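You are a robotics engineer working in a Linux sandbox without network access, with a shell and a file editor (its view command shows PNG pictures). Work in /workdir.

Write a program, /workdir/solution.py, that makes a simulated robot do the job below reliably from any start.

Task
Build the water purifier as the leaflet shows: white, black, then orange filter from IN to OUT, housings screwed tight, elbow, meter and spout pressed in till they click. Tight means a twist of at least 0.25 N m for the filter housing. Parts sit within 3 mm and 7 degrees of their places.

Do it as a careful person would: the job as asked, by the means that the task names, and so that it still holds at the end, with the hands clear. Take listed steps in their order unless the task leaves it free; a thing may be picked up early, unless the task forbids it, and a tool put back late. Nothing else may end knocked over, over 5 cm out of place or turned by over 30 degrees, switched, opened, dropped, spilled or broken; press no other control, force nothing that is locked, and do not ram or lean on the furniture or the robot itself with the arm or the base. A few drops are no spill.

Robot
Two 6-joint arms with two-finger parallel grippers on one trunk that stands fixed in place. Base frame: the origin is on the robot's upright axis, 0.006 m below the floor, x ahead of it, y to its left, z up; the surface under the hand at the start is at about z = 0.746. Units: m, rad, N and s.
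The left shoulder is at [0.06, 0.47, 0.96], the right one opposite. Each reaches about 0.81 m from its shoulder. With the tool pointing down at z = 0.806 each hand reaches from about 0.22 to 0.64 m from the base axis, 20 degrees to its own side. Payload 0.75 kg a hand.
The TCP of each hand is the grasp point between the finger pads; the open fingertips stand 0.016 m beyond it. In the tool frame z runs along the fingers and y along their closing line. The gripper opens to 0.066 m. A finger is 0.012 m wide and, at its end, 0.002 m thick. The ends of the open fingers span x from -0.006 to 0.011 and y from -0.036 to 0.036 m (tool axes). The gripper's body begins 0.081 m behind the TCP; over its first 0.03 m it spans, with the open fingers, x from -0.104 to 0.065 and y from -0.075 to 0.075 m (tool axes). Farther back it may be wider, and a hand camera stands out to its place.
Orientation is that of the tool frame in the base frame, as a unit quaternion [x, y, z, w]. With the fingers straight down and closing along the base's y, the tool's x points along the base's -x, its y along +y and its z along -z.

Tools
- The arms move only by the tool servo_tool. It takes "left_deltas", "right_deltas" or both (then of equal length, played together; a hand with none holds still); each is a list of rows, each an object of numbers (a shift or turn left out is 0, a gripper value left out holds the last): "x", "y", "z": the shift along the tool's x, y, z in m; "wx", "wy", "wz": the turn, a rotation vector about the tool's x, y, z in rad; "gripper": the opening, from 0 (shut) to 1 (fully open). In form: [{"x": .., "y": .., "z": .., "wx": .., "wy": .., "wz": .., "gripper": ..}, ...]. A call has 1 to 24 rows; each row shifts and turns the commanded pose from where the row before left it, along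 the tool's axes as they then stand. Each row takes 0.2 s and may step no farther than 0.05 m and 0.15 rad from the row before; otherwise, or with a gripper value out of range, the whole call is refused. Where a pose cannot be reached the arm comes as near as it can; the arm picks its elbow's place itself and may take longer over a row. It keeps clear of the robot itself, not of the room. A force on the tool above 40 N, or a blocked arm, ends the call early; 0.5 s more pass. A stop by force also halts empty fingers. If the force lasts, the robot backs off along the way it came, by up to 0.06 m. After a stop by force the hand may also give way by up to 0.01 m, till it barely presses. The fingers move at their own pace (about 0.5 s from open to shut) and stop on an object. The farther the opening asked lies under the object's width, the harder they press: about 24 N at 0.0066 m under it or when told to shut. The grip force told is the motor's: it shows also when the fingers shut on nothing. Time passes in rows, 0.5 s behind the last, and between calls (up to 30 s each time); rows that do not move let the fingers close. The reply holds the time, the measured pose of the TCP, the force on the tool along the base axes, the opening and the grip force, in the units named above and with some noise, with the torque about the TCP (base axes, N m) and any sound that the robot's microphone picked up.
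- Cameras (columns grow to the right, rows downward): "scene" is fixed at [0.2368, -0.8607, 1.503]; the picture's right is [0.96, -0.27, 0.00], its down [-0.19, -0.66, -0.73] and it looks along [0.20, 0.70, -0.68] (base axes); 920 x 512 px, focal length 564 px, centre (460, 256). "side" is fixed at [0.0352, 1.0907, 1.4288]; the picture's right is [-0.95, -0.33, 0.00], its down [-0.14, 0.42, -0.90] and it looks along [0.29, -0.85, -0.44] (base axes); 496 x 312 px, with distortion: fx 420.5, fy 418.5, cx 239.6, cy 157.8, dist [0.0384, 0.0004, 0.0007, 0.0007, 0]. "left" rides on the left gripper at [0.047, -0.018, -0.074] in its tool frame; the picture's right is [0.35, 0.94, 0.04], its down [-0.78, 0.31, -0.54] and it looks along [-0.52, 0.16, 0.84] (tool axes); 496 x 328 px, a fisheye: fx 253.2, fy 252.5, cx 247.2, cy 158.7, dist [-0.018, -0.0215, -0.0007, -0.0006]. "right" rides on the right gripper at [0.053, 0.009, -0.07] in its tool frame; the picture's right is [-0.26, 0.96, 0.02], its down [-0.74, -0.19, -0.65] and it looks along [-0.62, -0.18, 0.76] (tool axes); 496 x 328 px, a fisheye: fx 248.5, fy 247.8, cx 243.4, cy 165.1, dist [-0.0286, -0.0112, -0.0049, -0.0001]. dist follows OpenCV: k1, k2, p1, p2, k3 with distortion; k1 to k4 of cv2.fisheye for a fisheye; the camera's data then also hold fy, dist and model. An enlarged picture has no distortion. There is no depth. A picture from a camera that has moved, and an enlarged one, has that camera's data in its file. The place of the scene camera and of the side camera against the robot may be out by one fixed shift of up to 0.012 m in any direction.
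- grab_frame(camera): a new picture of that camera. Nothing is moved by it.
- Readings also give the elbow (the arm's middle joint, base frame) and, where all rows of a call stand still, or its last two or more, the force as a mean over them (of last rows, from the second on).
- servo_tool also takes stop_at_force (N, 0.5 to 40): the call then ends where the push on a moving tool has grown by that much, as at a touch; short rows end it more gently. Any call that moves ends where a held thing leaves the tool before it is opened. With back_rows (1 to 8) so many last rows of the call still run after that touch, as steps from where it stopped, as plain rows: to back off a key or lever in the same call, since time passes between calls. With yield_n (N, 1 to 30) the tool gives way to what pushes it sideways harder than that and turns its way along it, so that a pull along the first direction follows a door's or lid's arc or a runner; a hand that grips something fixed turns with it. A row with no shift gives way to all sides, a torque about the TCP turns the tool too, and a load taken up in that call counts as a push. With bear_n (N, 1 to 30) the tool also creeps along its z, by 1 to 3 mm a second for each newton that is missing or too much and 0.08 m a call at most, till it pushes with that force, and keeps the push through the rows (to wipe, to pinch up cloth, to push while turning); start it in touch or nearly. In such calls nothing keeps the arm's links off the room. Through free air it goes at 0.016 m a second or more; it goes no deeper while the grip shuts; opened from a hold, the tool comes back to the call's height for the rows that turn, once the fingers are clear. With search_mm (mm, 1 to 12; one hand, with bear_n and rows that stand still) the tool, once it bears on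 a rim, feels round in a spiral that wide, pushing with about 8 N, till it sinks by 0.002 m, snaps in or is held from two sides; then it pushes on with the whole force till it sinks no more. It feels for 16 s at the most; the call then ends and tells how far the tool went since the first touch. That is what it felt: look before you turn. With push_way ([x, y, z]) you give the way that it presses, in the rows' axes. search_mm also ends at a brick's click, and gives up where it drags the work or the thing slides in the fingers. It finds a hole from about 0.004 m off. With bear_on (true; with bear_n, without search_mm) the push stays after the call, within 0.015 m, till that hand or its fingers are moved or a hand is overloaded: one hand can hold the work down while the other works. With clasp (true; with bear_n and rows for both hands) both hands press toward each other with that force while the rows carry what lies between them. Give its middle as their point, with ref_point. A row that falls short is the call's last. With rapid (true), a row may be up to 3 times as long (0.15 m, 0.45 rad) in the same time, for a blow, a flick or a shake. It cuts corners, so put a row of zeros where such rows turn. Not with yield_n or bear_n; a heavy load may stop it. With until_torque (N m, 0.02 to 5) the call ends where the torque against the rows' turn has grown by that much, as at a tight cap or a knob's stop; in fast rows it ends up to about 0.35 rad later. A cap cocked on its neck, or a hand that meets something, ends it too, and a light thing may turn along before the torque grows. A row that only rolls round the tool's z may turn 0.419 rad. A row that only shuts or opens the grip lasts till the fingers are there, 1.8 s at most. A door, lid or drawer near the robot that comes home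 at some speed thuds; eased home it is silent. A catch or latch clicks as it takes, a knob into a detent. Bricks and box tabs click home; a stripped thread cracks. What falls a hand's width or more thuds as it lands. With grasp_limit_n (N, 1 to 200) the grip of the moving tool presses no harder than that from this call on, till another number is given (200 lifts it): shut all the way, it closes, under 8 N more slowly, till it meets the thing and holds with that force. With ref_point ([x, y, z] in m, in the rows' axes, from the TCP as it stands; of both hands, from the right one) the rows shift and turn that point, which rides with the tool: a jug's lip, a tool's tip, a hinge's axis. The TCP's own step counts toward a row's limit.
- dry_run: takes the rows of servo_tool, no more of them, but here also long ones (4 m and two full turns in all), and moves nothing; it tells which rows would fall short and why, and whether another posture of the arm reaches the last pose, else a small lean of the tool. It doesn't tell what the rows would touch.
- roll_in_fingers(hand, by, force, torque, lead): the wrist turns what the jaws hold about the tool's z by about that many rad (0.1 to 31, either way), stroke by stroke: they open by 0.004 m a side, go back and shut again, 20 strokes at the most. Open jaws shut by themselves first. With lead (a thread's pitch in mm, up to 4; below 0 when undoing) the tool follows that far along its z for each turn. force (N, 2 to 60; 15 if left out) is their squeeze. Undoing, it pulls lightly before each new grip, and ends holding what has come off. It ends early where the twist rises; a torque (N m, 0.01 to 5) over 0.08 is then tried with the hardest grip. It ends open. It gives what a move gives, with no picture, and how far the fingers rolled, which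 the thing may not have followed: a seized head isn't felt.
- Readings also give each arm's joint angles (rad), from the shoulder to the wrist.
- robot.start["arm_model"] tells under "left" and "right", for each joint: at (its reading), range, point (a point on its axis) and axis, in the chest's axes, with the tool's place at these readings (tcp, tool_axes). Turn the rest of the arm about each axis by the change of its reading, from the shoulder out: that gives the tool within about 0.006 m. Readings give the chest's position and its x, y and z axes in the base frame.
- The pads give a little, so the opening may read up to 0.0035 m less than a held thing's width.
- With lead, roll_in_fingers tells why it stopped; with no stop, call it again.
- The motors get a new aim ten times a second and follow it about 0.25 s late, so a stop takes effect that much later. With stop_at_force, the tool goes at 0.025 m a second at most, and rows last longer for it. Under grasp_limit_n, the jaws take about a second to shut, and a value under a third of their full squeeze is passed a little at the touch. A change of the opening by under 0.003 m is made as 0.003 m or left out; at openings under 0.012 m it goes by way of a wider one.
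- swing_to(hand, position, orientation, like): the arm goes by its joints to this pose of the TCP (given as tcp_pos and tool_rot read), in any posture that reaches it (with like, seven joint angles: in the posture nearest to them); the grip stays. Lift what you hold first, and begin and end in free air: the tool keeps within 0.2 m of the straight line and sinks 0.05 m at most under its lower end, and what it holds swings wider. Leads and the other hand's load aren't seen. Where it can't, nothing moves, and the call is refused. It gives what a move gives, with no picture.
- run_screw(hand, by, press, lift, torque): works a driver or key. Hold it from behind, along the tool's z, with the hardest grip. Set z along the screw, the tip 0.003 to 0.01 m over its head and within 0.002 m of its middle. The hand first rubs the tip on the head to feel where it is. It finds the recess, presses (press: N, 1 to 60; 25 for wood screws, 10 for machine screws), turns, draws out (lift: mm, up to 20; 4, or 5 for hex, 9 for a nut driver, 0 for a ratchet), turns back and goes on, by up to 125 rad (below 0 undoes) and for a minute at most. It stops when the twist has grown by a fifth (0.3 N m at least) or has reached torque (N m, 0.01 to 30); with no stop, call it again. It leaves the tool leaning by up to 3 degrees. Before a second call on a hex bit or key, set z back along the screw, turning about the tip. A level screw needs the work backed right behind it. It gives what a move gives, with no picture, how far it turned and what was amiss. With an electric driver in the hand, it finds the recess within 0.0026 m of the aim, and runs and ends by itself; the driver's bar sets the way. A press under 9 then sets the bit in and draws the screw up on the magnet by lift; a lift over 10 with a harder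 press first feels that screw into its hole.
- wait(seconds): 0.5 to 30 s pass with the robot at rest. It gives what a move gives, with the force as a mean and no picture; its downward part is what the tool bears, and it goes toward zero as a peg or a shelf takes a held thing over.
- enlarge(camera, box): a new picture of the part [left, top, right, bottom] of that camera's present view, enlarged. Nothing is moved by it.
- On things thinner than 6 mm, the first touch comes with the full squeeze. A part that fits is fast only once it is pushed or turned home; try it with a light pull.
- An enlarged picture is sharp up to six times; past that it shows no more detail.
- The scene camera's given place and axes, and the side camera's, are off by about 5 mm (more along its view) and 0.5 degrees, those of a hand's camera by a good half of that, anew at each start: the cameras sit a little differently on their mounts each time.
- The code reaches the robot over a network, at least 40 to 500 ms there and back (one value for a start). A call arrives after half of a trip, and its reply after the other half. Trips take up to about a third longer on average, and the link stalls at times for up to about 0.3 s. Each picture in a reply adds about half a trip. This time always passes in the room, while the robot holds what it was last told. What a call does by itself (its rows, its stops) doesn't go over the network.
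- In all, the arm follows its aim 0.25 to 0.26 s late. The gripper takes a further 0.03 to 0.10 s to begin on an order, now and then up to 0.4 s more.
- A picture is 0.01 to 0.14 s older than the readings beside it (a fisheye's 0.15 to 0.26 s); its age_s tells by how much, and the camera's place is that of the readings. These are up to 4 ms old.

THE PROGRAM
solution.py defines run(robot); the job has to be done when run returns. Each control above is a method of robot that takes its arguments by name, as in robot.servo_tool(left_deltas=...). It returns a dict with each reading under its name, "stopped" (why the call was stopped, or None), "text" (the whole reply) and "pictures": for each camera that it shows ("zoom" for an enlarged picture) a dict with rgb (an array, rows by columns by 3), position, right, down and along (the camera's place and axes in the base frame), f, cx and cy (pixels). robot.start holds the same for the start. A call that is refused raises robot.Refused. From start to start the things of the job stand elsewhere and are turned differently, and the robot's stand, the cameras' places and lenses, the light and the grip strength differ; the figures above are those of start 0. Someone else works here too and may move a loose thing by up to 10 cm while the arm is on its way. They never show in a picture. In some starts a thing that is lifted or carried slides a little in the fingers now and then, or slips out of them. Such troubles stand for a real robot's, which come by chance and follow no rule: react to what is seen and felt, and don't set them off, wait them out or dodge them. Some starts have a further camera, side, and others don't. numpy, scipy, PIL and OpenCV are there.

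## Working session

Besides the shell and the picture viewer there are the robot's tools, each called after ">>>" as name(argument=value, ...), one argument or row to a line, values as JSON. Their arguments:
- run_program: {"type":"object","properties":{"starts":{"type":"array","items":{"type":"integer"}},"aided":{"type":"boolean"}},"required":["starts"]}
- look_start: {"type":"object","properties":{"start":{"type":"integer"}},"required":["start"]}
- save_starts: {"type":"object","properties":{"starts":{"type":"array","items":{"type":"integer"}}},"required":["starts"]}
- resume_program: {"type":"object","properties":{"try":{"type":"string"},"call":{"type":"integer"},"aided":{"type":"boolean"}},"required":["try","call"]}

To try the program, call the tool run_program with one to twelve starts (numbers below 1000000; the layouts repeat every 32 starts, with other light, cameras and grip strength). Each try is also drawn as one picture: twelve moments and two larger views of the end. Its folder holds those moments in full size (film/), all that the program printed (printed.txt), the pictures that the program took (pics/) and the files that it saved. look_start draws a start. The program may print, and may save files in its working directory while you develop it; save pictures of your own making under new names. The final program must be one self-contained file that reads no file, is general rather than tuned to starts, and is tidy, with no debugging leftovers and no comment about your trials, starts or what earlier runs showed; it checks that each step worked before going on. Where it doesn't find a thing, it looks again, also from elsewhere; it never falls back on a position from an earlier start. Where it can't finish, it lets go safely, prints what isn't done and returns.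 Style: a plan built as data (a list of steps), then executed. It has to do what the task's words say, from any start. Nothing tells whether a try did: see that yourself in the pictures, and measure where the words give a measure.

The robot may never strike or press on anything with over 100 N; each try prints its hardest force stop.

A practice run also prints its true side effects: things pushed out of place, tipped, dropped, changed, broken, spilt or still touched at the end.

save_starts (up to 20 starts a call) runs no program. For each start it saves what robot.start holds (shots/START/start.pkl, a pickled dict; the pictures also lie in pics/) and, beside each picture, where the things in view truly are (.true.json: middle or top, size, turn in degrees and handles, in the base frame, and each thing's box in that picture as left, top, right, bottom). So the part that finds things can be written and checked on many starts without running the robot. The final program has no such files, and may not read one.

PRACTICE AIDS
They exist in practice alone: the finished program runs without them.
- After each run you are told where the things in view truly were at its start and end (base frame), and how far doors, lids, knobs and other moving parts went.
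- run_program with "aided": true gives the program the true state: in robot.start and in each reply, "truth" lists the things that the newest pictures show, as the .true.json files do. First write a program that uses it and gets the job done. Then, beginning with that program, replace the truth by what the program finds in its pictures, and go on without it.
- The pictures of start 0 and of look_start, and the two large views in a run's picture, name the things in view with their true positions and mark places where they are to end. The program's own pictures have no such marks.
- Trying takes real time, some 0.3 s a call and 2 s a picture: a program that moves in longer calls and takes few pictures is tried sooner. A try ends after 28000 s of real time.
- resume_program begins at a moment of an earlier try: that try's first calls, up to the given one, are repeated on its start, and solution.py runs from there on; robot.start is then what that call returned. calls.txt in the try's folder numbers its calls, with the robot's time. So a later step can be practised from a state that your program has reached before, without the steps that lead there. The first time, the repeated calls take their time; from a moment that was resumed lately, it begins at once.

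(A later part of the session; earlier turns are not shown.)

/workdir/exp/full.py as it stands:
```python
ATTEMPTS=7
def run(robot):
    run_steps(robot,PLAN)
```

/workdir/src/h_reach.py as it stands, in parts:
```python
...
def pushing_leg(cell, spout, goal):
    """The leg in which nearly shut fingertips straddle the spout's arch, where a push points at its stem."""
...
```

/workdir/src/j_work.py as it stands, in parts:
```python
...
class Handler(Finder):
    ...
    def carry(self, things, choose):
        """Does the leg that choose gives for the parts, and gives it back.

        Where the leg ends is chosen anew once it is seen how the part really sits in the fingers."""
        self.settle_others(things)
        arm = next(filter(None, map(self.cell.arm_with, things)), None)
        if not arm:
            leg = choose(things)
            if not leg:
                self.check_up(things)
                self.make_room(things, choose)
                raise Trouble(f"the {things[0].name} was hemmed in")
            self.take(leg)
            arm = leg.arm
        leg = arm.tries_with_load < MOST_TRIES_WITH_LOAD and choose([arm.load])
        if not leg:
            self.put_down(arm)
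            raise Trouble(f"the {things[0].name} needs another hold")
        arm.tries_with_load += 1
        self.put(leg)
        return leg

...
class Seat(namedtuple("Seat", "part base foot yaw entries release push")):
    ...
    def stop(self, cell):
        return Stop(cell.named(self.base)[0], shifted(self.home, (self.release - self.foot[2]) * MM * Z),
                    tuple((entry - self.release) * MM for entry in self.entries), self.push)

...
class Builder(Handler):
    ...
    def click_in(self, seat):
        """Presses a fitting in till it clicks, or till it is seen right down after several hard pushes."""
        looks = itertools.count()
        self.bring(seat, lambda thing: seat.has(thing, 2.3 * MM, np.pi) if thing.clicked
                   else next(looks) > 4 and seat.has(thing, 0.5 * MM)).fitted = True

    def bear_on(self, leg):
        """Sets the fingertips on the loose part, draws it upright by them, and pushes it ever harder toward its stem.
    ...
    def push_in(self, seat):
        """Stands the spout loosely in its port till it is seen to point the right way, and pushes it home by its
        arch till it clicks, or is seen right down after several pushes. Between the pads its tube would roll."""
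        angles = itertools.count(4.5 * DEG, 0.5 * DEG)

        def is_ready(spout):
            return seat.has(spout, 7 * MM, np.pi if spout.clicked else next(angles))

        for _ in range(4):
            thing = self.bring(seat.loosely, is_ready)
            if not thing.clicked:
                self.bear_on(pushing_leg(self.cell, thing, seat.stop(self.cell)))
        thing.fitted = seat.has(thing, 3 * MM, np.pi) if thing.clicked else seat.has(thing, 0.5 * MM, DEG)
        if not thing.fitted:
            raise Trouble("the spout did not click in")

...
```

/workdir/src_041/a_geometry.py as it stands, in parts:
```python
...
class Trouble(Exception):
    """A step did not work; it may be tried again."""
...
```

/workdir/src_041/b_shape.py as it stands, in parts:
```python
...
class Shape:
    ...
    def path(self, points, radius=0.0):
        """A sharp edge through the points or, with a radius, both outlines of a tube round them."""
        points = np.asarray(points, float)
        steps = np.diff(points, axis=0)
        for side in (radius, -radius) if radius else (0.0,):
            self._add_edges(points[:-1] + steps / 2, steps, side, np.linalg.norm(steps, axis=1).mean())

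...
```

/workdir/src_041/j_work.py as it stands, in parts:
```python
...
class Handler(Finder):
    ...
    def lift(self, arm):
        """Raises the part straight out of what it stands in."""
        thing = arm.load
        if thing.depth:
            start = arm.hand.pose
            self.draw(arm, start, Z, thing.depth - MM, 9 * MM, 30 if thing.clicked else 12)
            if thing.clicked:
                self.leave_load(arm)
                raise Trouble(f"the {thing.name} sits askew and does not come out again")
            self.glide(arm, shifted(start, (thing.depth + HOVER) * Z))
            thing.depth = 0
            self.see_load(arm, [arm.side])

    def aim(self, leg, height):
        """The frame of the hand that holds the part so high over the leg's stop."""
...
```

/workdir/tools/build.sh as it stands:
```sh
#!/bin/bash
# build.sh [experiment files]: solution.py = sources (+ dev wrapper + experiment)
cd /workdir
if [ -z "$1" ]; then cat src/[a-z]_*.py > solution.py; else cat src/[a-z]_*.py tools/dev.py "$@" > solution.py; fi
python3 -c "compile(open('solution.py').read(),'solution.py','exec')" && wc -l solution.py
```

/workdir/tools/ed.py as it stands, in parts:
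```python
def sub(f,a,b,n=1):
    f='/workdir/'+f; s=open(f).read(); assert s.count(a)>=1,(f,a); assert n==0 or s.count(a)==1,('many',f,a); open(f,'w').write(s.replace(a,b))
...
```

```bash
cd /workdir && sed -n 1,75p src/e_world.py; cat tools/lib.py | head -30; grep -h FAILMOVE runs/0{33,34,35,36,37,38,39,42,43,44,45,46,47}_*/log.txt | cut -c1-200
```

```text
# -------------------------------------------------------------------------------------------------- kinematics

SHOULDERS = {"left": np.array([0.06, 0.47, 0.96]), "right": np.array([0.06, -0.47, 0.96])}
UPPER_ARM, CRANK, FOREARM, HAND_LENGTH = np.hypot(0.06, 0.3), np.arctan2(0.06, 0.3), 0.3, 0.1997
LOWEST = np.array([-2.9, -1.7, CRANK + 0.16, -2.2, 0.22, -2.95])
HIGHEST = np.array([2.9, 1.205, 2.95, 2.2, 2.12, 2.95])


def spin(axis, angles):
    """Rotation matrices about the y axis (1) or the z axis (2)."""
    matrices = np.zeros(np.shape(angles) + (3, 3))
    i, j = (axis + 1) % 3, (axis + 2) % 3
    matrices[..., axis, axis] = 1
    matrices[..., i, i] = matrices[..., j, j] = np.cos(angles)
    matrices[..., j, i] = np.sin(angles)
    matrices[..., i, j] = -np.sin(angles)
    return matrices


def frames(positions, rotations):
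    shape = np.broadcast_shapes(positions.shape[:-1], rotations.shape[:-2])
    result = np.zeros(shape + (4, 4))
    result[..., :3, :3], result[..., :3, 3], result[..., 3, 3] = rotations, positions, 1
    return result


def links(side, q):
    """The tool's frame, the six joint axes and a point on each, for one posture or many."""
    waist = spin(2, q[..., 0])
    forearm = waist @ spin(1, q[..., 1] + q[..., 2])
    rolled = forearm @ spin(2, q[..., 3])
    tool = rolled @ spin(1, q[..., 4]) @ spin(2, q[..., 5])
    shoulder = SHOULDERS[side] + np.zeros(q.shape[:-1] + (3,))
    elbow = shoulder + UPPER_ARM * (waist @ spin(1, q[..., 1] + CRANK))[..., 2]
    wrist = elbow + FOREARM * forearm[..., 2]
    axes = np.stack([waist[..., 2], waist[..., 1], waist[..., 1], forearm[..., 2], rolled[..., 1], tool[..., 2]], -2)
    points = np.stack([shoulder, shoulder, elbow, wrist, wrist, wrist], -2)
    return frames(wrist + HAND_LENGTH * tool[..., 2], tool), axes, points


def tool_at(side, q):
    return links(side, q)[0]


def joint_rates(side, q):
    """The twist of the tool for a turn of each joint."""
    tool, axes, points = links(side, q)
    return np.c_[cross(axes, tool[:3, 3] - points), axes].T


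def posture(side, tool):
    """The joint angles for one frame of the tool or many; beyond its reach the arm stands straight."""
    wrist = tool[..., :3, 3] - HAND_LENGTH * tool[..., :3, 2] - SHOULDERS[side]
    out, up = np.hypot(wrist[..., 0], wrist[..., 1]), wrist[..., 2]
    bend = np.arccos(np.clip((out ** 2 + up ** 2 - UPPER_ARM ** 2 - FOREARM ** 2) / (2 * UPPER_ARM * FOREARM), -1, 1))
    lean = np.arctan2(out, up) - np.arctan2(FOREARM * np.sin(bend), UPPER_ARM + FOREARM * np.cos(bend))
    waist = np.arctan2(wrist[..., 1], wrist[..., 0])
    rest = spin(1, -lean - bend) @ spin(2, -waist) @ tool[..., :3, :3]
    return np.stack([waist, lean - CRANK, bend + CRANK, np.arctan2(rest[..., 1, 2], rest[..., 0, 2]),
                     np.arccos(np.clip(rest[..., 2, 2], -1, 1)), np.arctan2(rest[..., 2, 1], -rest[..., 2, 0])], -1)


# ------------------------------------------------------------------------------------- the estimate of the world

def spreads(shift, angle):
    """A covariance of a twist, from the spread of its shift (mm) and of its turn (degrees), alike or by axis."""
    return np.diag(np.square(np.r_[np.ones(3) * shift * MM, np.ones(3) * angle * DEG]))


def both(rotation):
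    return np.kron(np.eye(2), rotation)


class Estimate:
import os; os.environ['OMP_NUM_THREADS']='1'; os.environ['OPENBLAS_NUM_THREADS']='1'
import sys,pickle,time,glob,json
for _f in LIB if 'LIB' in globals() else sorted(glob.glob('/workdir/src/[a-z]_*.py')): exec(compile(open(_f).read(),_f,'exec'))
np.set_printoptions(precision=2,suppress=True,linewidth=200)
def load(run): return pickle.load(open(f'/workdir/runs/{run}/log.pkl','rb'))
def save(im,name='a'): cv2.imwrite(f'/workdir/v/{name}.png',np.ascontiguousarray(im[...,::-1]))
def tile(ims,cols):
    h=max(i.shape[0] for i in ims);w=max(i.shape[1] for i in ims); M=np.zeros((h*((len(ims)+cols-1)//cols),w*cols,3),np.uint8)
    for k,i in enumerate(ims): M[k//cols*h:k//cols*h+i.shape[0],k%cols*w:k%cols*w+i.shape[1]]=i
    return M
def draw(v,items,size=300,text='',crop=True,rgb=None):
    # items: list of (shape,place,screens)
    ss=[v.sight(*it) for it in items]; px=np.vstack([s.pixels for s in ss]); src=v.image.clip(0,255).astype(np.uint8) if rgb is None else rgb
    if crop and len(px): lo,hi=px.min(0),px.max(0); c=(lo+hi)/2; r=(hi-lo).max()*.6+6; w=h=size
    else: c=v.size/2; r=v.size.max()/2; w=size; h=int(size*v.size[1]/v.size.max())
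    k=size/(2*r); off=np.array([w,h])/2-k*c
    im=cv2.warpAffine(src,np.array([[k,0,off[0]],[0,k,off[1]]]),(w,h),flags=cv2.INTER_CUBIC)
    for x,y in np.round(px*k+off).astype(int):
        if 0<=x<w-1 and 0<=y<h: im[y,x]=(255,0,255); im[y,x+1]=(255,255,0)
    for i,t in enumerate(text.split('\n')): cv2.putText(im,t,(2,12+12*i),0,.4,(0,255,255),1)
    return im
  90  139.1   FAILMOVE right 2 [ 3.2  2.3 10.1  0.7 -0.7  0.2] dq [ -0.9 -18.5  -7.5  -0.8   9.3  -2.3] q [0.73, 0.71, 1.47, 0.24, 1.24, -2.52] F [0.7, 0.5, 4.1]
 107  191.3   FAILMOVE left 33 [ 114.5 -190.2  119.9 -100.6  -20.9   91.4] dq [  -21.2   109.5  -748.1  -545.2   -98.1 -1623.8] q [-0.74, 0.56, 2.01, 1.29, 0.78, 0.81] F [0.0, -0.6, 0.0]
 126  244.0   FAILMOVE left 1 [-0.3 -1.2  5.3 -0.6 -0.3 -0.3] dq [ -0.2 -17.3  17.9  -3.9 -13.1   3.4] q [-0.74, 1.05, 0.78, 0.27, 1.06, -1.22] F [12.3, -10.7, -2.1]
1224 1906.9   FAILMOVE right 18 [15.9 -3.8 14.1 -0.7 -1.3  2.9] dq [ -1.1   3.2 -61.7 -23.1  29.4 -45.1] q [0.09, 0.55, 1.58, -0.16, 1.23, 2.6] F [3.5, -0.4, 4.3]
1234 1918.5   FAILMOVE right 1 [ 2.3  0.1  2.6  0.2 -0.2  0.1] dq [-1.5 -2.3 -7.8  3.5  5.2 -7.4] q [0.13, 0.6, 1.69, -0.28, 0.99, 2.22] F [1.9, 0.6, 0.9]
 113  224.0   FAILMOVE right 1 [ 4.6 -2.1  9.4 -1.2  2.  -2.4] dq [ -6.  -14.2 -10.6   3.8  15.   70.4] q [-0.08, 0.91, 1.41, 0.73, 1.52, -2.49] F [-5.9, -0.4, 20.2]
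 115  243.0   FAILMOVE right 2 [ 3.4 -0.6  9.2 -1.3  2.1 -2.5] dq [ -2.9 -17.4  -3.3   5.4  10.   72.4] q [-0.08, 0.91, 1.41, 0.73, 1.52, -2.49] F [5.9, -3.0, 23.2]
 117  260.6   FAILMOVE right 1 [ 2.7  0.5 10.3 -0.8  1.3 -1.4] dq [  0.4 -20.3  -2.2   3.   12.4  50.7] q [-0.08, 0.91, 1.41, 0.73, 1.52, -2.49] F [-4.9, -0.6, 30.8]
 119  271.1   FAILMOVE right 1 [ 3.5  0.3 10.6 -0.2 -0.3 -0.6] dq [ -0.  -23.9   0.8   3.9   5.7  19.4] q [-0.08, 0.91, 1.42, 0.74, 1.51, -2.46] F [-1.0, -0.5, 36.5]
 436  800.4   FAILMOVE left 2 [ 1.1 -2.   9.5 -0.8 -0.6 -0.1] dq [ -0.6 -19.4   2.3   1.   -0.5   1.3] q [-1.02, 0.8, 1.21, -0.08, 1.18, 2.16] F [3.7, -4.8, 2.1]
1799 2199.5   FAILMOVE right 1 [ 1.4  1.   7.9  0.3 -0.1  0. ] dq [ -0.9 -12.8  -1.2 -13.6  -1.9  17.5] q [0.73, 1.0, 1.3, 2.12, 0.54, -2.39] F [-2.8, -2.9, 3.4]
1802 2204.5   FAILMOVE right 1 [ 0.7  0.1 12.5  1.1 -0.3  0.1] dq [ -3.  -22.6  11.1   0.4  11.6   4.9] q [0.73, 1.01, 1.3, 2.12, 0.54, -2.4] F [-0.7, -1.3, 3.0]
1805 2209.4   FAILMOVE right 1 [ 1.3  0.7 12.1  0.7 -0.1  0.3] dq [ -3.1 -20.9   3.4 -19.7   5.1  23.7] q [0.73, 1.01, 1.3, 2.12, 0.54, -2.4] F [-0.9, -2.4, 3.6]
1806 2211.3   FAILMOVE right 38 [  34.7   97.    34.9  -32.8 -115.7  123. ] dq [   22.9   111.5    54.4  1729.6  -259.  -4567.3] q [0.71, 0.85, 1.26, 0.35, 0.75, 2.23] F [18.3, 21.9, -12.0]
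 114  229.5   FAILMOVE right 1 [ 3.5 -1.7 11.4 -0.4  1.1 -1.4] dq [ -5.2 -18.7  -7.1   4.2  19.6  45.5] q [-0.08, 0.91, 1.42, 0.74, 1.51, -2.5] F [10.6, -1.7, -3.6]
 341  823.1   FAILMOVE left 2 [-0.9  1.1 24.5  0.8  0.4 -0.2] dq [ -1.1 -31.8 -27.3   4.   73.6  -4.5] q [-1.02, 0.8, 1.21, -0.08, 1.18, 2.16] F [0.3, -1.4, -6.1]
1290 1828.7   FAILMOVE right 2 [-2.3  1.9 13.6  1.2  0.3  0.7] dq [ -0.7 -24.8  11.  -15.9  17.5  26.6] q [0.72, 1.0, 1.3, 2.1, 0.54, -2.37] F [8.3, 8.1, -7.5]
1294 1835.3   FAILMOVE right 1 [ 1.1  1.6 12.6  0.7 -0.4  0.1] dq [ -0.6 -21.    3.5  -8.2   2.8  11.5] q [0.72, 1.01, 1.3, 2.11, 0.55, -2.38] F [-17.3, -15.3, 11.6]
1297 1841.1   FAILMOVE right 1 [ 1.5  2.   8.7  0.7 -0.4 -0. ] dq [  0.6 -11.1  -2.6   1.2   1.1   3.7] q [0.72, 1.0, 1.3, 2.1, 0.54, -2.37] F [2.4, -0.1, 2.6]
 418  520.9   FAILMOVE right 31 [ 1.4  0.6  1.9 -0.1  0.   0.1] dq [ -0.3   4.  -13.3  -0.1   9.1  -5.1] q [0.63, 0.56, 1.24, -0.27, 1.36, -1.49] F [-2.2, -1.4, -1.4]
 772 1194.3   FAILMOVE right 1 [ 5.1 -4.6  3.  -0.1  0.1 -0.1] dq [-12.3  -6.4   1.6   3.6   4.9 -13.3] q [0.99, 0.82, 1.02, -0.15, 1.06, -2.55] F [-6.2, -9.7, 1.2]
 665  900.6   FAILMOVE right 7 [ -4.1   2.7 -13.8  -1.    0.6 -44.3] dq [ 179.2  -48.2  130.6 -846.1 -181.6 1378.1] q [0.64, 0.89, 0.87, 0.52, 0.86, -0.86] F [-10.2, -10.9, 1.0]
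 708  968.4   FAILMOVE right 7 [ -7.7   0.5 -14.   -1.5   0.2 -44.2] dq [ 183.   -60.7  154.9 -859.7 -182.1 1386.4] q [0.64, 0.88, 0.87, 0.51, 0.86, -0.86] F [-10.3, -11.4, 1.8]
 720  990.5   FAILMOVE right 14 [ -6.5   2.5 -75.2  -1.6   0.8 -44.3] dq [ 182.8   -9.2  258.8 -794.4 -316.6 1289.2] q [0.64, 0.84, 0.76, 0.46, 1.0, -0.77] F [13.5, 13.7, 0.1]
 576  886.5   FAILMOVE left 262 [-0.  -4.5 17.9  0.2  0.   0.1] dq [ -7.1   9.5 -77.4   2.6  70.7  -9.2] q [-0.73, 0.75, 0.95, 0.01, 1.45, -2.55] F [-13.3, 11.4, -2.9]
 127  231.2   FAILMOVE right 1 [ 0.1 -0.6 -1.6 -0.2  0.4 -0.1] dq [-2.   5.7 -4.5  2.9  5.7 -1.3] q [1.01, 0.78, 1.29, 0.16, 1.17, -2.21] F [-4.0, -6.4, 0.7]
 202  341.7   FAILMOVE left 41 [-0.1 -1.7  1.7 -2.2 -1.2  4. ] dq [  4.1  -5.   -3.1 -16.6  -4.8 -73.1] q [-1.08, 0.86, 0.97, 0.46, 1.57, 1.01] F [-1.4, 1.3, 1.8]
 415  692.0   FAILMOVE right 2 [ 5.1 -4.6 13.3 -0.6 -0.8  0.1] dq [ -6.5 -25.4  11.4 -12.9  11.2 -16.7] q [1.23, 0.99, 0.8, -0.72, 1.21, 1.48] F [3.6, 7.4, -1.7]
 296  488.5   FAILMOVE right 6 [-3.3  2.3 50.5  0.2  0.   0.3] dq [  6.7 -59.3 -76.7   4.6 134.   -2.2] q [0.69, 0.53, 1.42, -0.03, 1.19, 2.4] F [-3.2, -4.2, -2.8]
 314  508.3   FAILMOVE right 2 [ 5.6 -8.2  9.6 -0.2  0.2 -0.3] dq [-20.5 -12.7 -13.4  -3.1  31.8  -8.7] q [0.61, 0.55, 1.49, 0.17, 1.07, 1.7] F [-4.1, -5.5, 1.5]
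 324  525.4   FAILMOVE right 5 [-38.  -10.4  56.4  -0.2   0.1   1.3] dq [  50.5 -202.4   63.9   80.9  139.3  -75.5] q [0.77, 0.27, 1.96, -0.47, 0.45, 0.75] F [7.7, 8.3, -2.2]
 334  542.6   FAILMOVE right 6 [-3.4  0.9 34.   0.2 -0.1  0.1] dq [  5.5 -40.2 -49.5   1.6  86.8   1.3] q [0.69, 0.53, 1.34, -0.02, 1.27, -1.02] F [1.7, 1.9, -5.4]
 270  407.7   FAILMOVE right 6 [ -6.3 -11.8  66.8  -0.6   0.2   0.3] dq [ -11.1 -118.1  -50.5  -10.1  177.7   -3.2] q [0.62, 0.47, 1.59, 0.06, 0.91, -0.41] F [0.6, 0.1, -5.9]
 281  422.4   FAILMOVE right 5 [-20.1 -17.6  63.3   0.1   1.   -1. ] dq [  -8.1 -165.9    8.5    3.5  169.7   13.9] q [0.64, 0.33, 1.78, 0.04, 0.66, -0.13] F [1.1, 0.8, -6.6]
 256  335.0   FAILMOVE right 1 [ 3.9  1.3  7.9  0.6 -1.2 -0. ] dq [ -1.4 -13.4  -6.2  -3.2  -3.2   0.7] q [0.63, 0.52, 1.5, 0.01, 1.15, 0.38] F [-6.3, -5.4, 4.1]
 451  609.7   FAILMOVE right 1 [-1.1 -0.5 -1.9 -0.2  0.1 -0.2] dq [ 1.4  1.6  4.1 -2.  -1.8  5.2] q [0.61, 0.44, 1.6, 0.05, 1.03, -0.5] F [-4.6, -4.1, -0.7]
 219  287.8   FAILMOVE right 5 [ -0.7 -10.4  40.7  -0.4   0.3  -0.2] dq [-21.2 -74.2 -43.4 -18.2 125.5  12.4] q [0.43, 0.3, 1.83, 0.2, 0.92, -1.01] F [1.1, 0.7, -5.2]
 248  336.5   FAILMOVE right 2 [ 6.2 -9.6 10.7 -0.1  0.2 -0.2] dq [-27.2 -14.5 -18.4   0.2  36.4 -24.6] q [0.51, 0.38, 1.78, 0.0, 0.98, 1.5] F [-6.4, -8.6, 2.8]
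 251  483.0   FAILMOVE right 56 [ 1.2 -0.1  0.4  1.   0.5 -4.4] dq [-2.2  4.  -8.4  2.5  8.7 74.4] q [0.57, 0.21, 1.96, -0.13, 0.75, -2.59] F [-7.2, -3.4, 0.0]
1060 2451.8   FAILMOVE right 1 [ 0.5  0.3  3.8 -0.2  0.3 -0.2] dq [  0.4  -2.  -12.5  -4.8  19.5  10.7] q [0.62, 0.37, 1.74, 0.2, 0.87, 2.32] F [-6.2, -4.9, 0.6]
 109  148.7   FAILMOVE right 2 [-0.6 -1.9 -1.9 -0.5  0.2  0.1] dq [-0.7  2.4  2.6  0.   3.9 -3. ] q [1.07, 0.65, 1.4, -0.06, 1.08, 1.34] F [-3.0, -6.7, -0.4]
 874 1473.6   FAILMOVE right 30 [-1.6 -0.3 29.2  0.2 -0.4  0. ] dq [  2.6  -9.1 -75.7  45.9  55.  -73.7] q [0.93, 0.82, 0.77, -0.83, 0.8, -2.11] F [-12.6, -17.0, -5.3]
 256  389.1   FAILMOVE right 47 [ 0.1  4.9  0.9 -1.1 -0.7  5.8] dq [ 11.    3.2  -9.2  -7.6   4.4 -90.5] q [0.2, 0.68, 1.1, 0.09, 1.21, 2.62] F [-12.4, -3.0, -0.7]
 876 1474.9   FAILMOVE right 1 [ 1.1 -0.2  5.5  1.2  0.3 -0.1] dq [ -7.3 -15.1  10.8  18.6 -10.2  -9. ] q [0.95, 0.84, 0.95, -0.14, 1.11, 0.54] F [-10.3, -13.9, -0.3]
```

```bash
cd /workdir && cp -r src src_047 && cat src/h_plan.py src/h_reach.py
```

```text
# ---------------------------------------------------------------------------------------------------- planning

def strain(q):
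    """How hard postures are on an arm: nothing well within its joints' ranges, endless beyond them."""
    room = np.minimum(q - LOWEST, HIGHEST - q)
    return np.where(room.min(-1) < 0, np.inf, (ramp(-room / (0.3, 0.33, 0.55, 0.5, 0.35, 0.3), -1, 0) ** 2).sum(-1))


def gaps_to(shape, place, middles, radii):
    """How far the balls stay from the shape, if that is less than 4 cm."""
    local = apply(inverse(place), middles)
    near = np.linalg.norm(local - shape.bounds[0], axis=-1) - radii < shape.bounds[1] + 0.04
    gaps = np.full(near.shape, 0.04)
    gaps[near] = np.minimum(shape.distance(local[near]) - np.broadcast_to(radii, near.shape)[near], 0.04)
    return gaps


def clearances(cell, middles, radii, ignored=()):
    """How far the balls stay from the robot's stand, the wall, the table and the things on it."""
    gaps = np.minimum(middles[..., 2] - cell.table.pose[2, 3], WORK_AREA[1, 0] - middles[..., 0]) - radii
    gaps = np.minimum(gaps, gaps_to(stand_shape(), pose(), middles, radii))
    for thing in cell.known:
        if thing not in ignored:
            gaps = np.minimum(gaps, gaps_to(thing.shape, thing.pose, middles, radii))
    return gaps


def retreats(side, q):
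    """Postures that lead away from this one: up, back along the tool, aside, and up about the shoulder."""
    start, postures = tool_at(side, q), [q]
    shifts = [rise * Z - back * start[:3, 2] for rise, back
              in ((0.04, 0), (0.09, 0), (0.15, 0), (0.22, 0), (0.015, 0.04), (0.07, 0.07), (0.14, 0.12))]
    for shift in shifts + [0.04 * (Z + way) for way in (X, Y, -X, -Y)]:
        wrist = apply(start, -HAND_LENGTH * Z) + shift - SHOULDERS[side]
        tool = shifted(start, shift - unit(wrist) * max(norm(wrist) - 0.6, 0))
        postures.append(np.clip(posture(side, tool), np.minimum(LOWEST, q), np.maximum(HIGHEST, q)))
    return postures + [angles - (0, 0.25, 0, 0, 0, 0) for angles in postures[:8:2]]


def paced(side, corners, pace):
    """Postures a row apart along the corners, which start and end gently."""
    dense = np.vstack([np.linspace(a, b, 20, endpoint=False) for a, b in zip(corners, corners[1:])] + [corners[-1]])
    tools = tool_at(side, dense)
    steps = np.maximum(step_size(tools[:-1], tools[1:]), np.abs(np.diff(dense, axis=0)).max(1) / 0.2)
    lengths = np.r_[0, np.cumsum(steps)]
    rows = np.arange(int(lengths[-1] / pace) + 3)
    speeds = np.minimum(np.minimum((rows + 1) / 2, (rows[::-1] + 0.5) / 2.5), 1)
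    marks = np.cumsum(speeds) / speeds.sum() * lengths[-1]
    return np.stack([np.interp(marks, lengths, angles) for angles in dense.T], -1)


def straight(arm, start, end, hand):
    """The postures, if any, in which the hand, at that frame on a guide, takes the guide straight from start to end."""
    twist, shares = twist_between(start, end), np.linspace(0, 1, int(step_size(start, end) / 0.3) + 2)
    path = arm.posture(np.array([nudged(start, twist * share) for share in shares]) @ hand)
    return path[1:] if np.abs(np.diff(path, axis=0)).max() < 0.6 else None


def free_turn(cell, arm, thing, hand, width, stop):
    """The postures, if any, that turn a part within the stop that it stands in, and keep clear of everything."""
    path = straight(arm, thing.pose, shifted(stop.pose, stop.offset(thing)[2] * Z), hand)
    if path is None:
        return None
    gaps = clearances(cell, *arm.balls(path, width, apply(inverse(hand), thing.shape.skin)), [thing])
    return path if (gaps > np.minimum(gaps[[0, -1]].min(0), 0.01) - 3 * MM).all() else None


def route(cell, arm, goal, pace):
    """The postures of a way to the goal that keeps the arm and its load clear of everything; a tight way is slow."""
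    load = apply(arm.load.local, arm.load.shape.skin) if arm.load else None
    nodes = np.array(retreats(arm.side, arm.q) + retreats(arm.side, goal)[::-1])
    ends, radii = arm.balls(nodes[[0, -1]], arm.opening, load)
    end_gaps = clearances(cell, ends, radii, [arm.load]).min(1)

    def shortfall(a, b):
        middles = arm.balls(paced(arm.side, [a, b], 0.4), arm.opening, load)[0]
        gaps = clearances(cell, middles, radii, [arm.load]).min(1)
        moves = np.linalg.norm(middles[:, None] - ends, axis=-1).max(-1)
        wanted = np.minimum((end_gaps - 2 * MM + 0.12 * moves).min(1), 0.035)
        narrow = gaps < np.minimum(wanted, 0.4 * wanted + MM)
        return np.where(gaps < np.minimum(wanted, 3 * MM), np.inf, np.maximum(wanted - gaps, 0) + 0.1 * narrow).max()

    tools, shortfalls = tool_at(arm.side, nodes), {}
    costs = 1 + np.maximum(step_size(tools[:, None], tools), np.abs(nodes[:, None] - nodes).max(-1) / 0.2)
    while True:
        trail, chain = dijkstra(costs, indices=0, return_predecessors=True)[1], [len(nodes) - 1]
        while trail[chain[0]] >= 0:
            chain.insert(0, trail[chain[0]])
        if chain[0]:
            raise Trouble("no free way for the arm")
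        unchecked = [edge for edge in itertools.pairwise(chain) if edge not in shortfalls]
        if not unchecked:
            tightness = max(shortfalls[edge] for edge in itertools.pairwise(chain)) / 0.01
            return paced(arm.side, nodes[chain], pace / min(1 + tightness, 5))
        for edge in unchecked:
            shortfalls[edge] = shortfall(*nodes[list(edge)])
            costs[edge] += 1.5 * shortfalls[edge] / MM


def parking(cell, arm):
    """A posture beside the table in which the arm hides little of it from the fixed cameras."""
    spots = np.stack(np.meshgrid(np.linspace(0.25, 0.8, 12), np.linspace(-0.65, 0.55, 25), TABLE_HEIGHT), -1)

    def hidden_share(q, name):
        eye = cell.cameras[name].pose[:3, 3]
        return arm_shape(arm.side, q).hides(spots.reshape(-1, 3), eye, 0.02).mean()

    headings = spin(2, np.arange(60, 111, 10) * DEG * (1 if arm.side == "left" else -1))
    postures = posture(arm.side, frames(SHOULDERS[arm.side] + headings @ (0.25, 0, 0.14), headings @ turn(np.pi * Y)))
    weights = {name: 1 if name == "scene" else 0.4 for name in cell.fixed_cameras}
    costs = [0.01 * abs(q[0]) + sum(weight * hidden_share(q, name) for name, weight in weights.items())
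             for q in postures]
    return postures[np.argmin(costs)]


def viewpoints(cell, arm, point, count, across=None):
    """Postures, each as unlike the others as may be, from which the hand's camera faces the point.

    A flat thing's turn shows best from above and aslant: across is the normal of its plane."""
    random, outward = np.random.default_rng(1), yaw_of(point - SHOULDERS[arm.side])
    rotations = (spin(2, outward + random.uniform(-0.9, 0.9, 900)) @ spin(1, np.pi - random.uniform(-0.2, 0.9, 900))
                 @ spin(2, random.uniform(-np.pi, np.pi, 900)))
    lens = arm.camera.local
    rays, ranges = rotations @ unit(lens[:3, 2] - 0.15 * lens[:3, 1]), random.uniform(0.27, 0.42, (900, 1))
    q = posture(arm.side, frames(point - rotations @ lens[:3, 3] - rays * ranges, rotations))
    middles, radii = arm.balls(q, FULL_OPENING)
    fine = (strain(q) < 0.3) & ((middles[..., 2] - radii).min(1) > cell.table.pose[2, 3] + 0.19)
    fine[fine] = clearances(cell, middles[fine], radii).min(1) > 0.039
    best = fine if across is None else fine & (rays[:, 2] < -0.65) & (np.abs(np.abs(rays @ across) - 0.47) < 0.2)
    q = q[best if best.sum() >= count else fine]
    chosen = list(q[np.argsort(np.abs(q - arm.q).sum(1))[:1]])
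    while 0 < len(chosen) < min(count, len(q)):
        unlike = np.linalg.norm((q[:, None] - chosen) * (1, 2, 1.5, 1.2, 1.2, 0.5), axis=2).min(1)
        chosen.append(q[unlike.argmax()])
    return sorted(chosen, key=lambda angles: angles[5])


def showings(cell, arm, camera):
    """Two postures in which the arm shows its flat load to a fixed camera, aslant either way, before a bare ground."""
    thing, random, back = arm.load, np.random.default_rng(1), inverse(camera.pose)
    places = frames(thing.pose[:3, 3] + random.uniform((-0.2, -0.25, 0), (0.1, 0.25, 0.15), (900, 3)),
                    spin(2, random.uniform(-np.pi, np.pi, 900)) @ thing.pose[:3, :3])
    q, places, screens = arm.posture(places @ inverse(thing.local)), back @ places, cell.screens(camera, thing)
    balls = arm.balls(q, arm.opening, apply(thing.local, thing.shape.skin))
    fine = ((strain(q) < 0.5) & (clearances(cell, *balls, [thing]).min(1) > 0.039)
            & (np.abs(places[:, :2, 3]) < (0.6, 0.3) * places[:, 2:3, 3]).all(1))
    q, places = q[fine][:100], places[fine][:100]

    def clutter(angles, place):
        beyond = 2 * apply(place, thing.shape.skin)
        return np.any([shape.hides(apply(inverse(at), beyond), inverse(at)[:3, 3])
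                       for shape, at in screens + [(arm_shape(arm.side, angles), back)]], axis=0).mean()

    costs = np.array([3 * clutter(angles, place) + norm(place[:3, 3]) for angles, place in zip(q, places)])
    bearings = np.array([yaw_of(inverse(place)[:3, 3]) for place in places])
    return [q[np.argmin(costs + np.abs(np.sin(bearings - wanted * DEG)))] for wanted in (55, 125) if len(q)]

# ---------------------------------------------------------------------------------------------- grasps and relays

# The hand's frame in the part's frame, the part's width between the fingers, and how much the hold is disliked.
Hold = namedtuple("Hold", "frame width cost")
# One carry: the part, the arm, its hold, where the part is let go, and whether that is its goal.
Leg = namedtuple("Leg", "thing arm hold stop last")


class Stop(namedtuple("Stop", "base local entries push", defaults=((0.0,), 0))):
    """A part's pose on a frame where it is taken or let go, the heights over that at which it enters or meets
    something, and the hardest push that it gets there."""

    @property
    def pose(self):
        return self.base.pose @ self.local

    def offset(self, thing):
        return thing.pose[:3, 3] - self.pose[:3, 3]

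    def holds(self, thing):
        """Whether the part has entered what takes it here."""
        offset, entry = self.offset(thing), self.entries[-1]
        return entry > 0 and norm(offset[:2]) < 5 * MM and offset[2] < min(entry - 2.5 * MM, 7 * MM)


AZIMUTHS = frames(np.zeros(3), spin(2, np.arange(0, 360, 10) * DEG))
BACKING = 0.06
HOVER = 0.018
LEG_COST = 2.0
# The ports in which a fitting may stand loosely for a new hold, and how deep it then stands.
RELAY_PORTS = {"elbow": ("IN",), "spout": ("OUT", "METER")}
LOOSE_DEPTH = 0.014
PORT_INSERTS = {"IN": "strainer", "OUT": "restrictor"}


def opening_for(width):
    return min(width + 14 * MM, 3 * width, FULL_OPENING)


def way_back(thing, place, hand):
    """The shift by which open fingers leave a part at that place: up past its top, as far as that keeps it between
    them; but from the spout, whose arch may be in that way, they draw straight back."""
    if thing.name == "spout":
        return -0.11 * hand[..., :3, 2]
    closing, top = hand[..., :3, 1], apply(place, thing.shape.skin)[:, 2].max()
    length = np.maximum(top + 0.022 - hand[..., 2:3, 3], BACKING)
    return length * unit(Z - closing * closing[..., 2:] - 0.01 * hand[..., :3, 2])


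def hand_on(grip, closing, approach):
    """The hand's frame on a part that it holds at the grip."""
    rotation, tip = np.c_[cross(closing, approach), closing, approach], FINGER[0, 2]
    origin = grip.point - rotation @ (3.45 - 0.08 * grip.bite, 0, tip - grip.bite)
    if grip.floor is not None and approach[2] < -0.45:
        pad = origin + np.array([(x, 0, tip - back) for back in range(12)
                                 for x in np.linspace(-1.55 - 0.365 * back, 8.45 + 0.2 * back, 11)]) @ rotation.T
        rise = max(grip.floor - pad[:, 2].min(), 0) * Z
        touching = pad[np.abs((pad + rise - grip.point)[:, 2]) < 1.5]
        origin = origin + rise + (grip.point - touching.mean(0)) * (1, 1, 0)
    return pose(origin * MM, rotation)


@functools.cache
def holds_of(name):
    """The ways to hold a part; those of a round one stand for every turn about its axis."""
    kind, holds = KINDS[name], []
    tilts = np.arange(0 if kind.round else -170, 181, 5 if len(kind.grips) == 1 else 10) * DEG

    def gap(hand, balls):
        return (kind.shape.distance(apply(hand, balls[:, :3])) - balls[:, 3]).min()

    for grip in kind.grips:
        ways = [Y] if kind.round else [turn(angle * DEG * Z) @ X for angle in range(0, 180, 15)]
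        wide, shut = np.vstack([finger_balls(opening_for(grip.width * MM)), BODY * MM]), finger_balls(grip.width * MM)
        for closing, tilt, flip in itertools.product(ways if grip.closing is None else [grip.closing], tilts, (1, -1)):
            frame = hand_on(grip, flip * closing, turn(closing * tilt) @ -Z)
            if gap(frame, wide) > 2.5 * MM and gap(frame, shut) > -1.5 * MM:
                holds.append(Hold(frame, grip.width * MM, grip.cost + 0.25 * min(tilt ** 2, 1.2)))
    return holds


def posture_costs(arm, thing, stop, hands):
    """The strain of taking or leaving a part at the stop with the hand at each of these frames. A round part that is
    held in the stop already is best left as it is turned."""
    backs, lifts = hands.copy(), hands.copy()
    backs[..., :3, 3] += way_back(thing, stop.pose, hands)
    lifts[..., 2, 3] += stop.entries[0] + HOVER
    q = arm.posture(np.stack([hands, backs, lifts]))
    slanted = np.abs(hands[..., 2, 1])
    mishaps = sum((step_size(hands, shunned) < 3) * (np.linalg.norm((hands - shunned)[..., 3], axis=-1) < 0.015)
                  for shunned in arm.shunned)
    turns = np.abs(q[0] - arm.q).max(-1) * (arm.load is thing and thing.kind.round and stop.holds(thing))
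    return np.where((np.ptp(q, axis=0).max(-1) < 1.3) & (hands[..., 2, 2] < 0.05) & (slanted < 0.75),
                    strain(q).max(0) + strain(q[0]) + 2 * slanted ** 2 + 0.7 * mishaps ** 2 + 0.5 * turns, np.inf)


def room_costs(cell, arm, thing, place, hands, width, foreseen=()):
    """How tight it is for the hand to come to each of these frames and leave: by the part itself, and by all else."""
    backs = way_back(thing, place, hands)
    shares = np.linspace(0, 1, 12 if thing.name == "spout" else 4) ** 1.3
    ways = np.repeat(hands[:, None], len(shares), axis=1)
    ways[..., :3, 3] += backs[:, None] * shares[:, None]
    q, opening = arm.posture(ways), opening_for(width)
    own = gaps_to(thing.shape, place, *arm.balls(q, opening)).min((1, 2)) / (opening - width) * 2
    middles, radii = arm.balls(q, opening, finger_balls(width)[::2, :3])
    gaps = np.min([clearances(cell, middles, radii, [thing])]
                  + [gaps_to(*obstacle, middles, radii) for obstacle in foreseen], axis=0)
    tips, body = gaps[..., radii == 0].min((1, 2)), gaps[..., radii > 0].min((1, 2))
    costs = (0.6 * ramp(-tips, -4 * MM, 0) ** 2 + 3 * ramp(-tips, 0.5 * MM, 2.5 * MM)
             + 1.5 * ramp(-body, -0.02, 0) ** 2 + 3 * ramp(-body, -2 * MM, MM))
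    return (np.where(own > 0.3, 3 * ramp(-own, -0.8, 0) ** 2, np.inf),
            np.where((tips > -2.5 * MM) & (body > -MM), costs, np.inf))


def overhung(cell, thing):
    """Whether a loose part would be knocked from below as this one is lifted."""
    points = apply(thing.pose, thing.shape.skin) + np.linspace(0.015, 0.075, 7)[:, None, None] * Z
    return any(gaps_to(other.shape, other.pose, points, np.zeros(1)).min() < -2 * MM
               for other in cell.loose if other is not thing)


def free_spots(cell, thing, rest, apart, count):
    """Spots on the table, in its frame, with room for the part in that resting pose."""
    low, high, sides = cell.ground.min_bound, cell.ground.max_bound, cell.ground.equations
    spots = np.stack(np.meshgrid(*(np.arange(a, b, 0.02) for a, b in zip(low, high)), [0]), -1).reshape(-1, 3)
    spots = spots[(spots[:, :2] @ sides[:, :2].T + sides[:, 2]).max(1) < -0.01]
    radius = np.linalg.norm(apply(rest, thing.shape.skin)[:, :2], axis=1).max()
    columns = apply(cell.table.pose, spots[:, None] + np.array([0.004, 0.02, 0.06])[:, None] * Z)
    room = np.min([gaps_to(other.shape, other.pose, columns, np.array(radius)).min(1)
                   for other in cell.known if other is not thing], axis=0)
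    room = np.minimum(room, 0.035) - 0.01 * np.linalg.norm(spots - (0.4, 0, 0), axis=1)
    return list(spots[peaks(spots, room, apart, count, 0.008)])


def table_stops(cell, thing):
    """Where the part may be put down on the table, in each way that suits it; an upset one also on its side."""
    stops, upset = [], thing.toppled_at(thing.pose) or (thing.kind.round and thing.pose[2, 2] < -0.5)
    for down in (X, -Z) if upset else thing.kind.relays:
        rest = resting(thing.shape, down)
        if thing.kind.round and abs(down[2]) == 1:
            stops += [Stop(cell.table, shifted(rest, spot)) for spot in free_spots(cell, thing, rest, 0.05, 60)]
        else:
            stops += [Stop(cell.table, pose(spot) @ spun @ rest)
                      for spot in free_spots(cell, thing, rest, 0.09, 24) for spun in AZIMUTHS[::3]]
    return stops


def port_stops(cell, thing, later=False):
    """Where a fitting may stand loosely: in its ports, if they are free and have their inserts, now or later."""
    ports = [port for port in RELAY_PORTS.get(thing.name, ())
             if later or all(insert.fitted for insert in cell.named(PORT_INSERTS.get(port)))]
    feet = [np.array(PORTS[port]) * MM - LOOSE_DEPTH * Z for port in ports]
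    others = [inverse(cell.manifold.pose) @ other.pose
              for other in cell.known if other.name in FITTINGS and other is not thing]
    return [Stop(cell.manifold, pose(foot) @ spun, (LOOSE_DEPTH,)) for foot in feet for spun in AZIMUTHS[::3]
            if all(norm(other[:3, 3] - foot) > 0.01 for other in others)]


def ledge_stops(cell, thing):
    """Where a round part may stand for a moment on the manifold."""
    spots = [apply(cell.manifold.local, np.array([-0.064, y, 0])) for y in (-0.07, -0.045, -0.02)]
    return [Stop(cell.table, pose(spot)) for spot in spots if thing.kind.round
            and all(norm(other.local[:2, 3] - spot[:2]) > 0.09 for other in cell.loose if other is not thing)]


class Carries:
    """The cheapest chain of carries that takes a part to the first of the stops, by way of the others if need be.

    The room for the hand is checked only where a chain needs it. Foreseen obstacles are pairs of a shape and its
    pose; with early, the part goes to a relay now, before they are there. A toppled part is stood up first."""

    def __init__(self, cell, thing, stops, foreseen=(), early=False):
        self.cell, self.thing, self.foreseen, self.early = cell, thing, foreseen, early
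        self.stops = [Stop(thing.parent, thing.local, (thing.depth,))] + stops
        bearer = cell.arm_with(thing)
        holds = holds_of(thing.name) + ([Hold(inverse(thing.local), bearer.opening + MM, 2)] if bearer else [])
        self.options = [(arm, hold) for arm in cell.arms.values() for hold in holds]
        self.azimuths = AZIMUTHS if thing.kind.round else AZIMUTHS[:1]
        self.costs = np.full((len(self.stops), len(self.options), len(self.azimuths)), np.inf, np.float32)
        self.checked = np.zeros(self.costs.shape[:2], bool)
        turned = self.azimuths @ np.array([hold.frame for hold in holds])[:, None]
        dislikes = np.array([hold.cost for hold in holds])[:, None] + np.zeros(turned.shape[:2])
        for i, stop in enumerate(self.stops):
            hands = stop.pose @ turned
            lows = hands[..., 2, 3] + (hands[..., 2, :3] @ (BODY[:, :3] * MM).T - BODY[:, 3] * MM).min(-1)
            for costs, arm in zip(np.split(self.costs[i], 2), cell.arms.values()):
                wrists = hands[..., :3, 3] - HAND_LENGTH * hands[..., :3, 2] - SHOULDERS[arm.side]
                fine = (lows > cell.table.pose[2, 3]) & ((wrists ** 2).sum(-1) < 0.61 ** 2) & (hands[..., 2, 2] < 0.05)
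                costs[fine] = posture_costs(arm, thing, stop, hands[fine]) + (dislikes[fine] + LEG_COST) / 2
        self.held = (1 + HANDS.index(bearer.side)) * len(holds) - 1 if bearer else None
        if bearer:
            self.costs[0], self.checked[0] = np.inf, True
            self.costs[0, self.held, 0] = 0
        elif overhung(cell, thing):
            self.costs[0] = np.inf
        self.least = self.costs.min(2)
        places = [thing.taken_from if bearer else thing.pose] + [stop.pose for stop in stops]
        self.last_leg_costs = np.array([4 * LEG_COST * thing.toppled_at(place) for place in places])
        self.last_leg_costs[0] += np.inf if early else 0

    def check(self, i, k):
        (arm, hold), place, fine = self.options[k], self.stops[i].pose, np.isfinite(self.costs[i, k])
        own, others = room_costs(self.cell, arm, self.thing, place, place @ self.azimuths[fine] @ hold.frame,
                                 hold.width, () if self.early and i == 0 else self.foreseen)
        self.costs[i, k, fine] += others if k == self.held else others + own
        if i == 1 and not self.thing.kind.round and self.stops[1].holds(self.thing):
            self.costs[1, k] += free_turn(self.cell, arm, self.thing, hold.frame, hold.width, self.stops[1]) is None
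        self.least[i, k], self.checked[i, k] = self.costs[i, k].min(), True

    def chain(self):
        """The cost of the cheapest chain, and its carries, each as (from, option, to)."""
        totals, trail = np.where(np.arange(len(self.stops)) == 0, 0, np.inf), {}
        for count in range(4):
            taken = totals[:, None] + self.least
            taken[0 if count else 1:2] = np.inf
            left, taken_last = taken.min(0) + self.least, taken + self.last_leg_costs[:, None]
            left[1:2] = taken_last.min(0) + self.least[1:2]
            for i in np.flatnonzero(left.min(1) < totals):
                k = left[i].argmin()
                totals[i], trail[i] = left[i, k], ((taken_last if i == 1 else taken)[:, k].argmin(), k, i)
        carries = [trail[1]] if 1 in trail else []
        while carries and carries[0][0] != 0:
            carries.insert(0, trail[carries[0][0]])
        return totals[1], carries

    def best(self):
        """The cost of the cheapest chain that has room, and its first leg."""
        for _ in range(2000):
            cost, carries = self.chain()
            if not carries:
                break
            unchecked = {(i, k) for start, k, end in carries for i in (start, end) if not self.checked[i, k]}
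            for i, k in unchecked:
                self.check(i, k)
            if not unchecked:
                start, k, end = carries[0]
                (arm, hold), stop = self.options[k], self.stops[end]
                taken, left = (self.azimuths[self.costs[i, k].argmin()] for i in (start, end))
                return cost, Leg(self.thing, arm, hold._replace(frame=taken @ hold.frame),
                                 stop._replace(local=stop.local @ left @ inverse(taken)), end == 1)
        return np.inf, None


def cheapest(choices):
    return min((carries.best() for carries in choices), key=lambda plan: plan[0], default=(np.inf, None))


def next_leg(cell, things, goal, foreseen=()):
    """The cost of bringing the handiest of the parts to the goal, and the first leg of that."""
    cost, leg = cheapest(Carries(cell, thing, [goal], foreseen) for thing in things)
    if cost < 2 * LEG_COST + 0.3:
        return cost, leg
    relays = [table_stops(cell, thing) + ledge_stops(cell, thing) + port_stops(cell, thing, bool(foreseen))
              for thing in things]
    return cheapest(Carries(cell, thing, [goal] + stops, foreseen) for thing, stops in zip(things, relays))


def early_leg(cell, thing, goal, foreseen):
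    """The cost of bringing the part to the goal if it is first set aside on the table, and that first leg."""
    return Carries(cell, thing, [goal] + table_stops(cell, thing), foreseen, early=True).best()


def better_early(cell, thing, goal, foreseen):
    """Whether the foreseen obstacles would make the part much harder to fetch than it is now."""
    if all(norm((place[:3, 3] - thing.middle)[:2]) > 0.25 for _, place in foreseen):
        return False
    with cell.without([other for other in cell.loose if other is not thing]):
        late = next_leg(cell, [thing], goal, foreseen)[0]
        return late > 2 * LEG_COST + 1 and early_leg(cell, thing, goal, foreseen)[0] + 1 < late


def clearing_leg(cell, thing, wanted):
    """The leg, if any, that takes a part out of the way of the wanted one: to a spare port, or else to the table."""
    stops = [stop for stop in table_stops(cell, thing) if norm((stop.pose[:3, 3] - wanted.middle)[:2]) > 0.2]
    stops.sort(key=lambda stop: step_size(stop.pose, thing.pose) + stop.pose[0, 3] / 0.03)
    for some in (port_stops(cell, thing) if wanted.name != "meter" else [], stops[:12], stops[12:80]):
        leg = cheapest(Carries(cell, thing, [stop]) for stop in some)[1]
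        if leg:
            return leg._replace(last=False)
    return None


def resting_leg(cell, thing):
    """The leg, if any, that puts a held part down on the nearest free spot, with the least turn that lets it rest."""
    down = -thing.pose[2, :3]
    spun = turn(yaw_of(down) * Z) if thing.kind.round else np.eye(3)
    for way in sorted((spun @ way for way in thing.kind.downs), key=lambda way: angle_between(way, down)):
        rest = resting(thing.shape, way)
        rest = pose(rotation=thing.pose[:3, :3] @ turn_onto(unit(way), down) @ rest[:3, :3].T) @ rest
        for spot in sorted(free_spots(cell, thing, rest, 0.05, 60), key=lambda spot: norm((spot - thing.middle)[:2])):
            leg = Carries(cell, thing, [Stop(cell.table, shifted(rest, spot))]).best()[1]
            if leg:
                return leg._replace(last=False)
    return None


def pushing_leg(cell, spout, goal):
    """The leg in which nearly shut fingertips straddle the spout's arch, where a push points at its stem."""
    legs = []
    for arm, angle, flip in itertools.product(cell.arms.values(), range(100, 136, 5), (1, -1)):
        grip = Grip(bend(*SPOUT_ARCH, angle * DEG, 2)[1], 2, -5)
        frame = hand_on(grip, flip * Y, turn(angle * DEG * Y) @ X)
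        hands, hold = (goal.pose @ frame)[None], Hold(frame, grip.width * MM, abs(angle - 110) / 10)
        costs = posture_costs(arm, spout, goal, hands) + room_costs(cell, arm, spout, goal.pose, hands, hold.width)[1]
        legs.append((costs[0] + hold.cost, Leg(spout, arm, hold, goal, True)))
    cost, leg = min(legs, key=lambda entry: entry[0])
    if np.isinf(cost):
        raise Trouble("no hand can push the spout home")
    return leg


def longest_stroke(cell, thing):
    """The leg whose hold can turn an upright part farthest clockwise from where it takes it, and that angle."""
    carries, best, best_worth = Carries(cell, thing, []), None, 0
    for k in np.flatnonzero(np.isfinite(carries.costs[0]).sum(1) > 2):
        carries.check(0, k)
        (arm, hold), costs = carries.options[k], carries.costs[0, k] - LEG_COST / 2
        q = arm.posture(thing.pose @ AZIMUTHS @ hold.frame)
        smooth = np.abs(q - np.roll(q, 1, axis=0)).max(1) < 0.5
        for first, count in itertools.product(range(len(AZIMUTHS)), range(2, 19)):
            passed = np.arange(first, first - count - 1, -1)
            worth = smooth[passed[:-1]].all() * (count - 1.7) / (1.5 + hold.cost + costs[passed].max())
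            if worth > best_worth:
                taken = hold._replace(frame=AZIMUTHS[first] @ hold.frame)
                best, best_worth = (Leg(thing, arm, taken, carries.stops[0], False), count * 10 * DEG), worth
    if not best:
        raise Trouble(f"no room to turn the {thing.name}")
    return best
```

```bash
cd /workdir && cat tools/ed.py && python - <<'E'
import sys; sys.path.insert(0,'tools')
from ed import *
sub('src/h_reach.py','''    """The leg in which nearly shut fingertips straddle''','''    """The leg, if any, in which nearly shut fingertips straddle''')
sub('src/h_reach.py','''    if np.isinf(cost):
        raise Trouble("no hand can push the spout home")
    return leg
''','''    return leg if np.isfinite(cost) else None
''')
sub('src/j_work.py','''        arch till it clicks, or is seen right down after several pushes. Between the pads its tube would roll."""''',
'''        arch till it clicks, or is seen right down after several pushes. Between the pads its tube may roll, so it
        is pressed in that way only if no hand can reach its arch."""''')
sub('src/j_work.py','''            if not thing.clicked:
                self.bear_on(pushing_leg(self.cell, thing, seat.stop(self.cell)))
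''','''            if thing.clicked:
                break
            leg = pushing_leg(self.cell, thing, seat.stop(self.cell))
            if leg:
                self.bear_on(leg)
            else:
                self.click_in(seat)
''')
E
tools/build.sh exp/full.py
```

```text
def sub(f,a,b,n=1):
    f='/workdir/'+f; s=open(f).read(); assert s.count(a)>=1,(f,a); assert n==0 or s.count(a)==1,('many',f,a); open(f,'w').write(s.replace(a,b))
def between(f,a,b,new):
    f='/workdir/'+f; s=open(f).read(); i=s.index(a); j=s.index(b,i+1) if b else len(s); open(f,'w').write(s[:i]+new+s[j:])
2981 solution.py
```

```bash
cd /workdir && python - <<'E'
import sys; sys.path.insert(0,'tools')
from ed import *
sub('src/j_work.py','''            if leg:
                self.bear_on(leg)
            else:
                self.click_in(seat)
''','''            if not leg:
                self.click_in(seat)
                return
            self.bear_on(leg)
''')
E
tools/build.sh exp/full.py
```

```text
2981 solution.py
```

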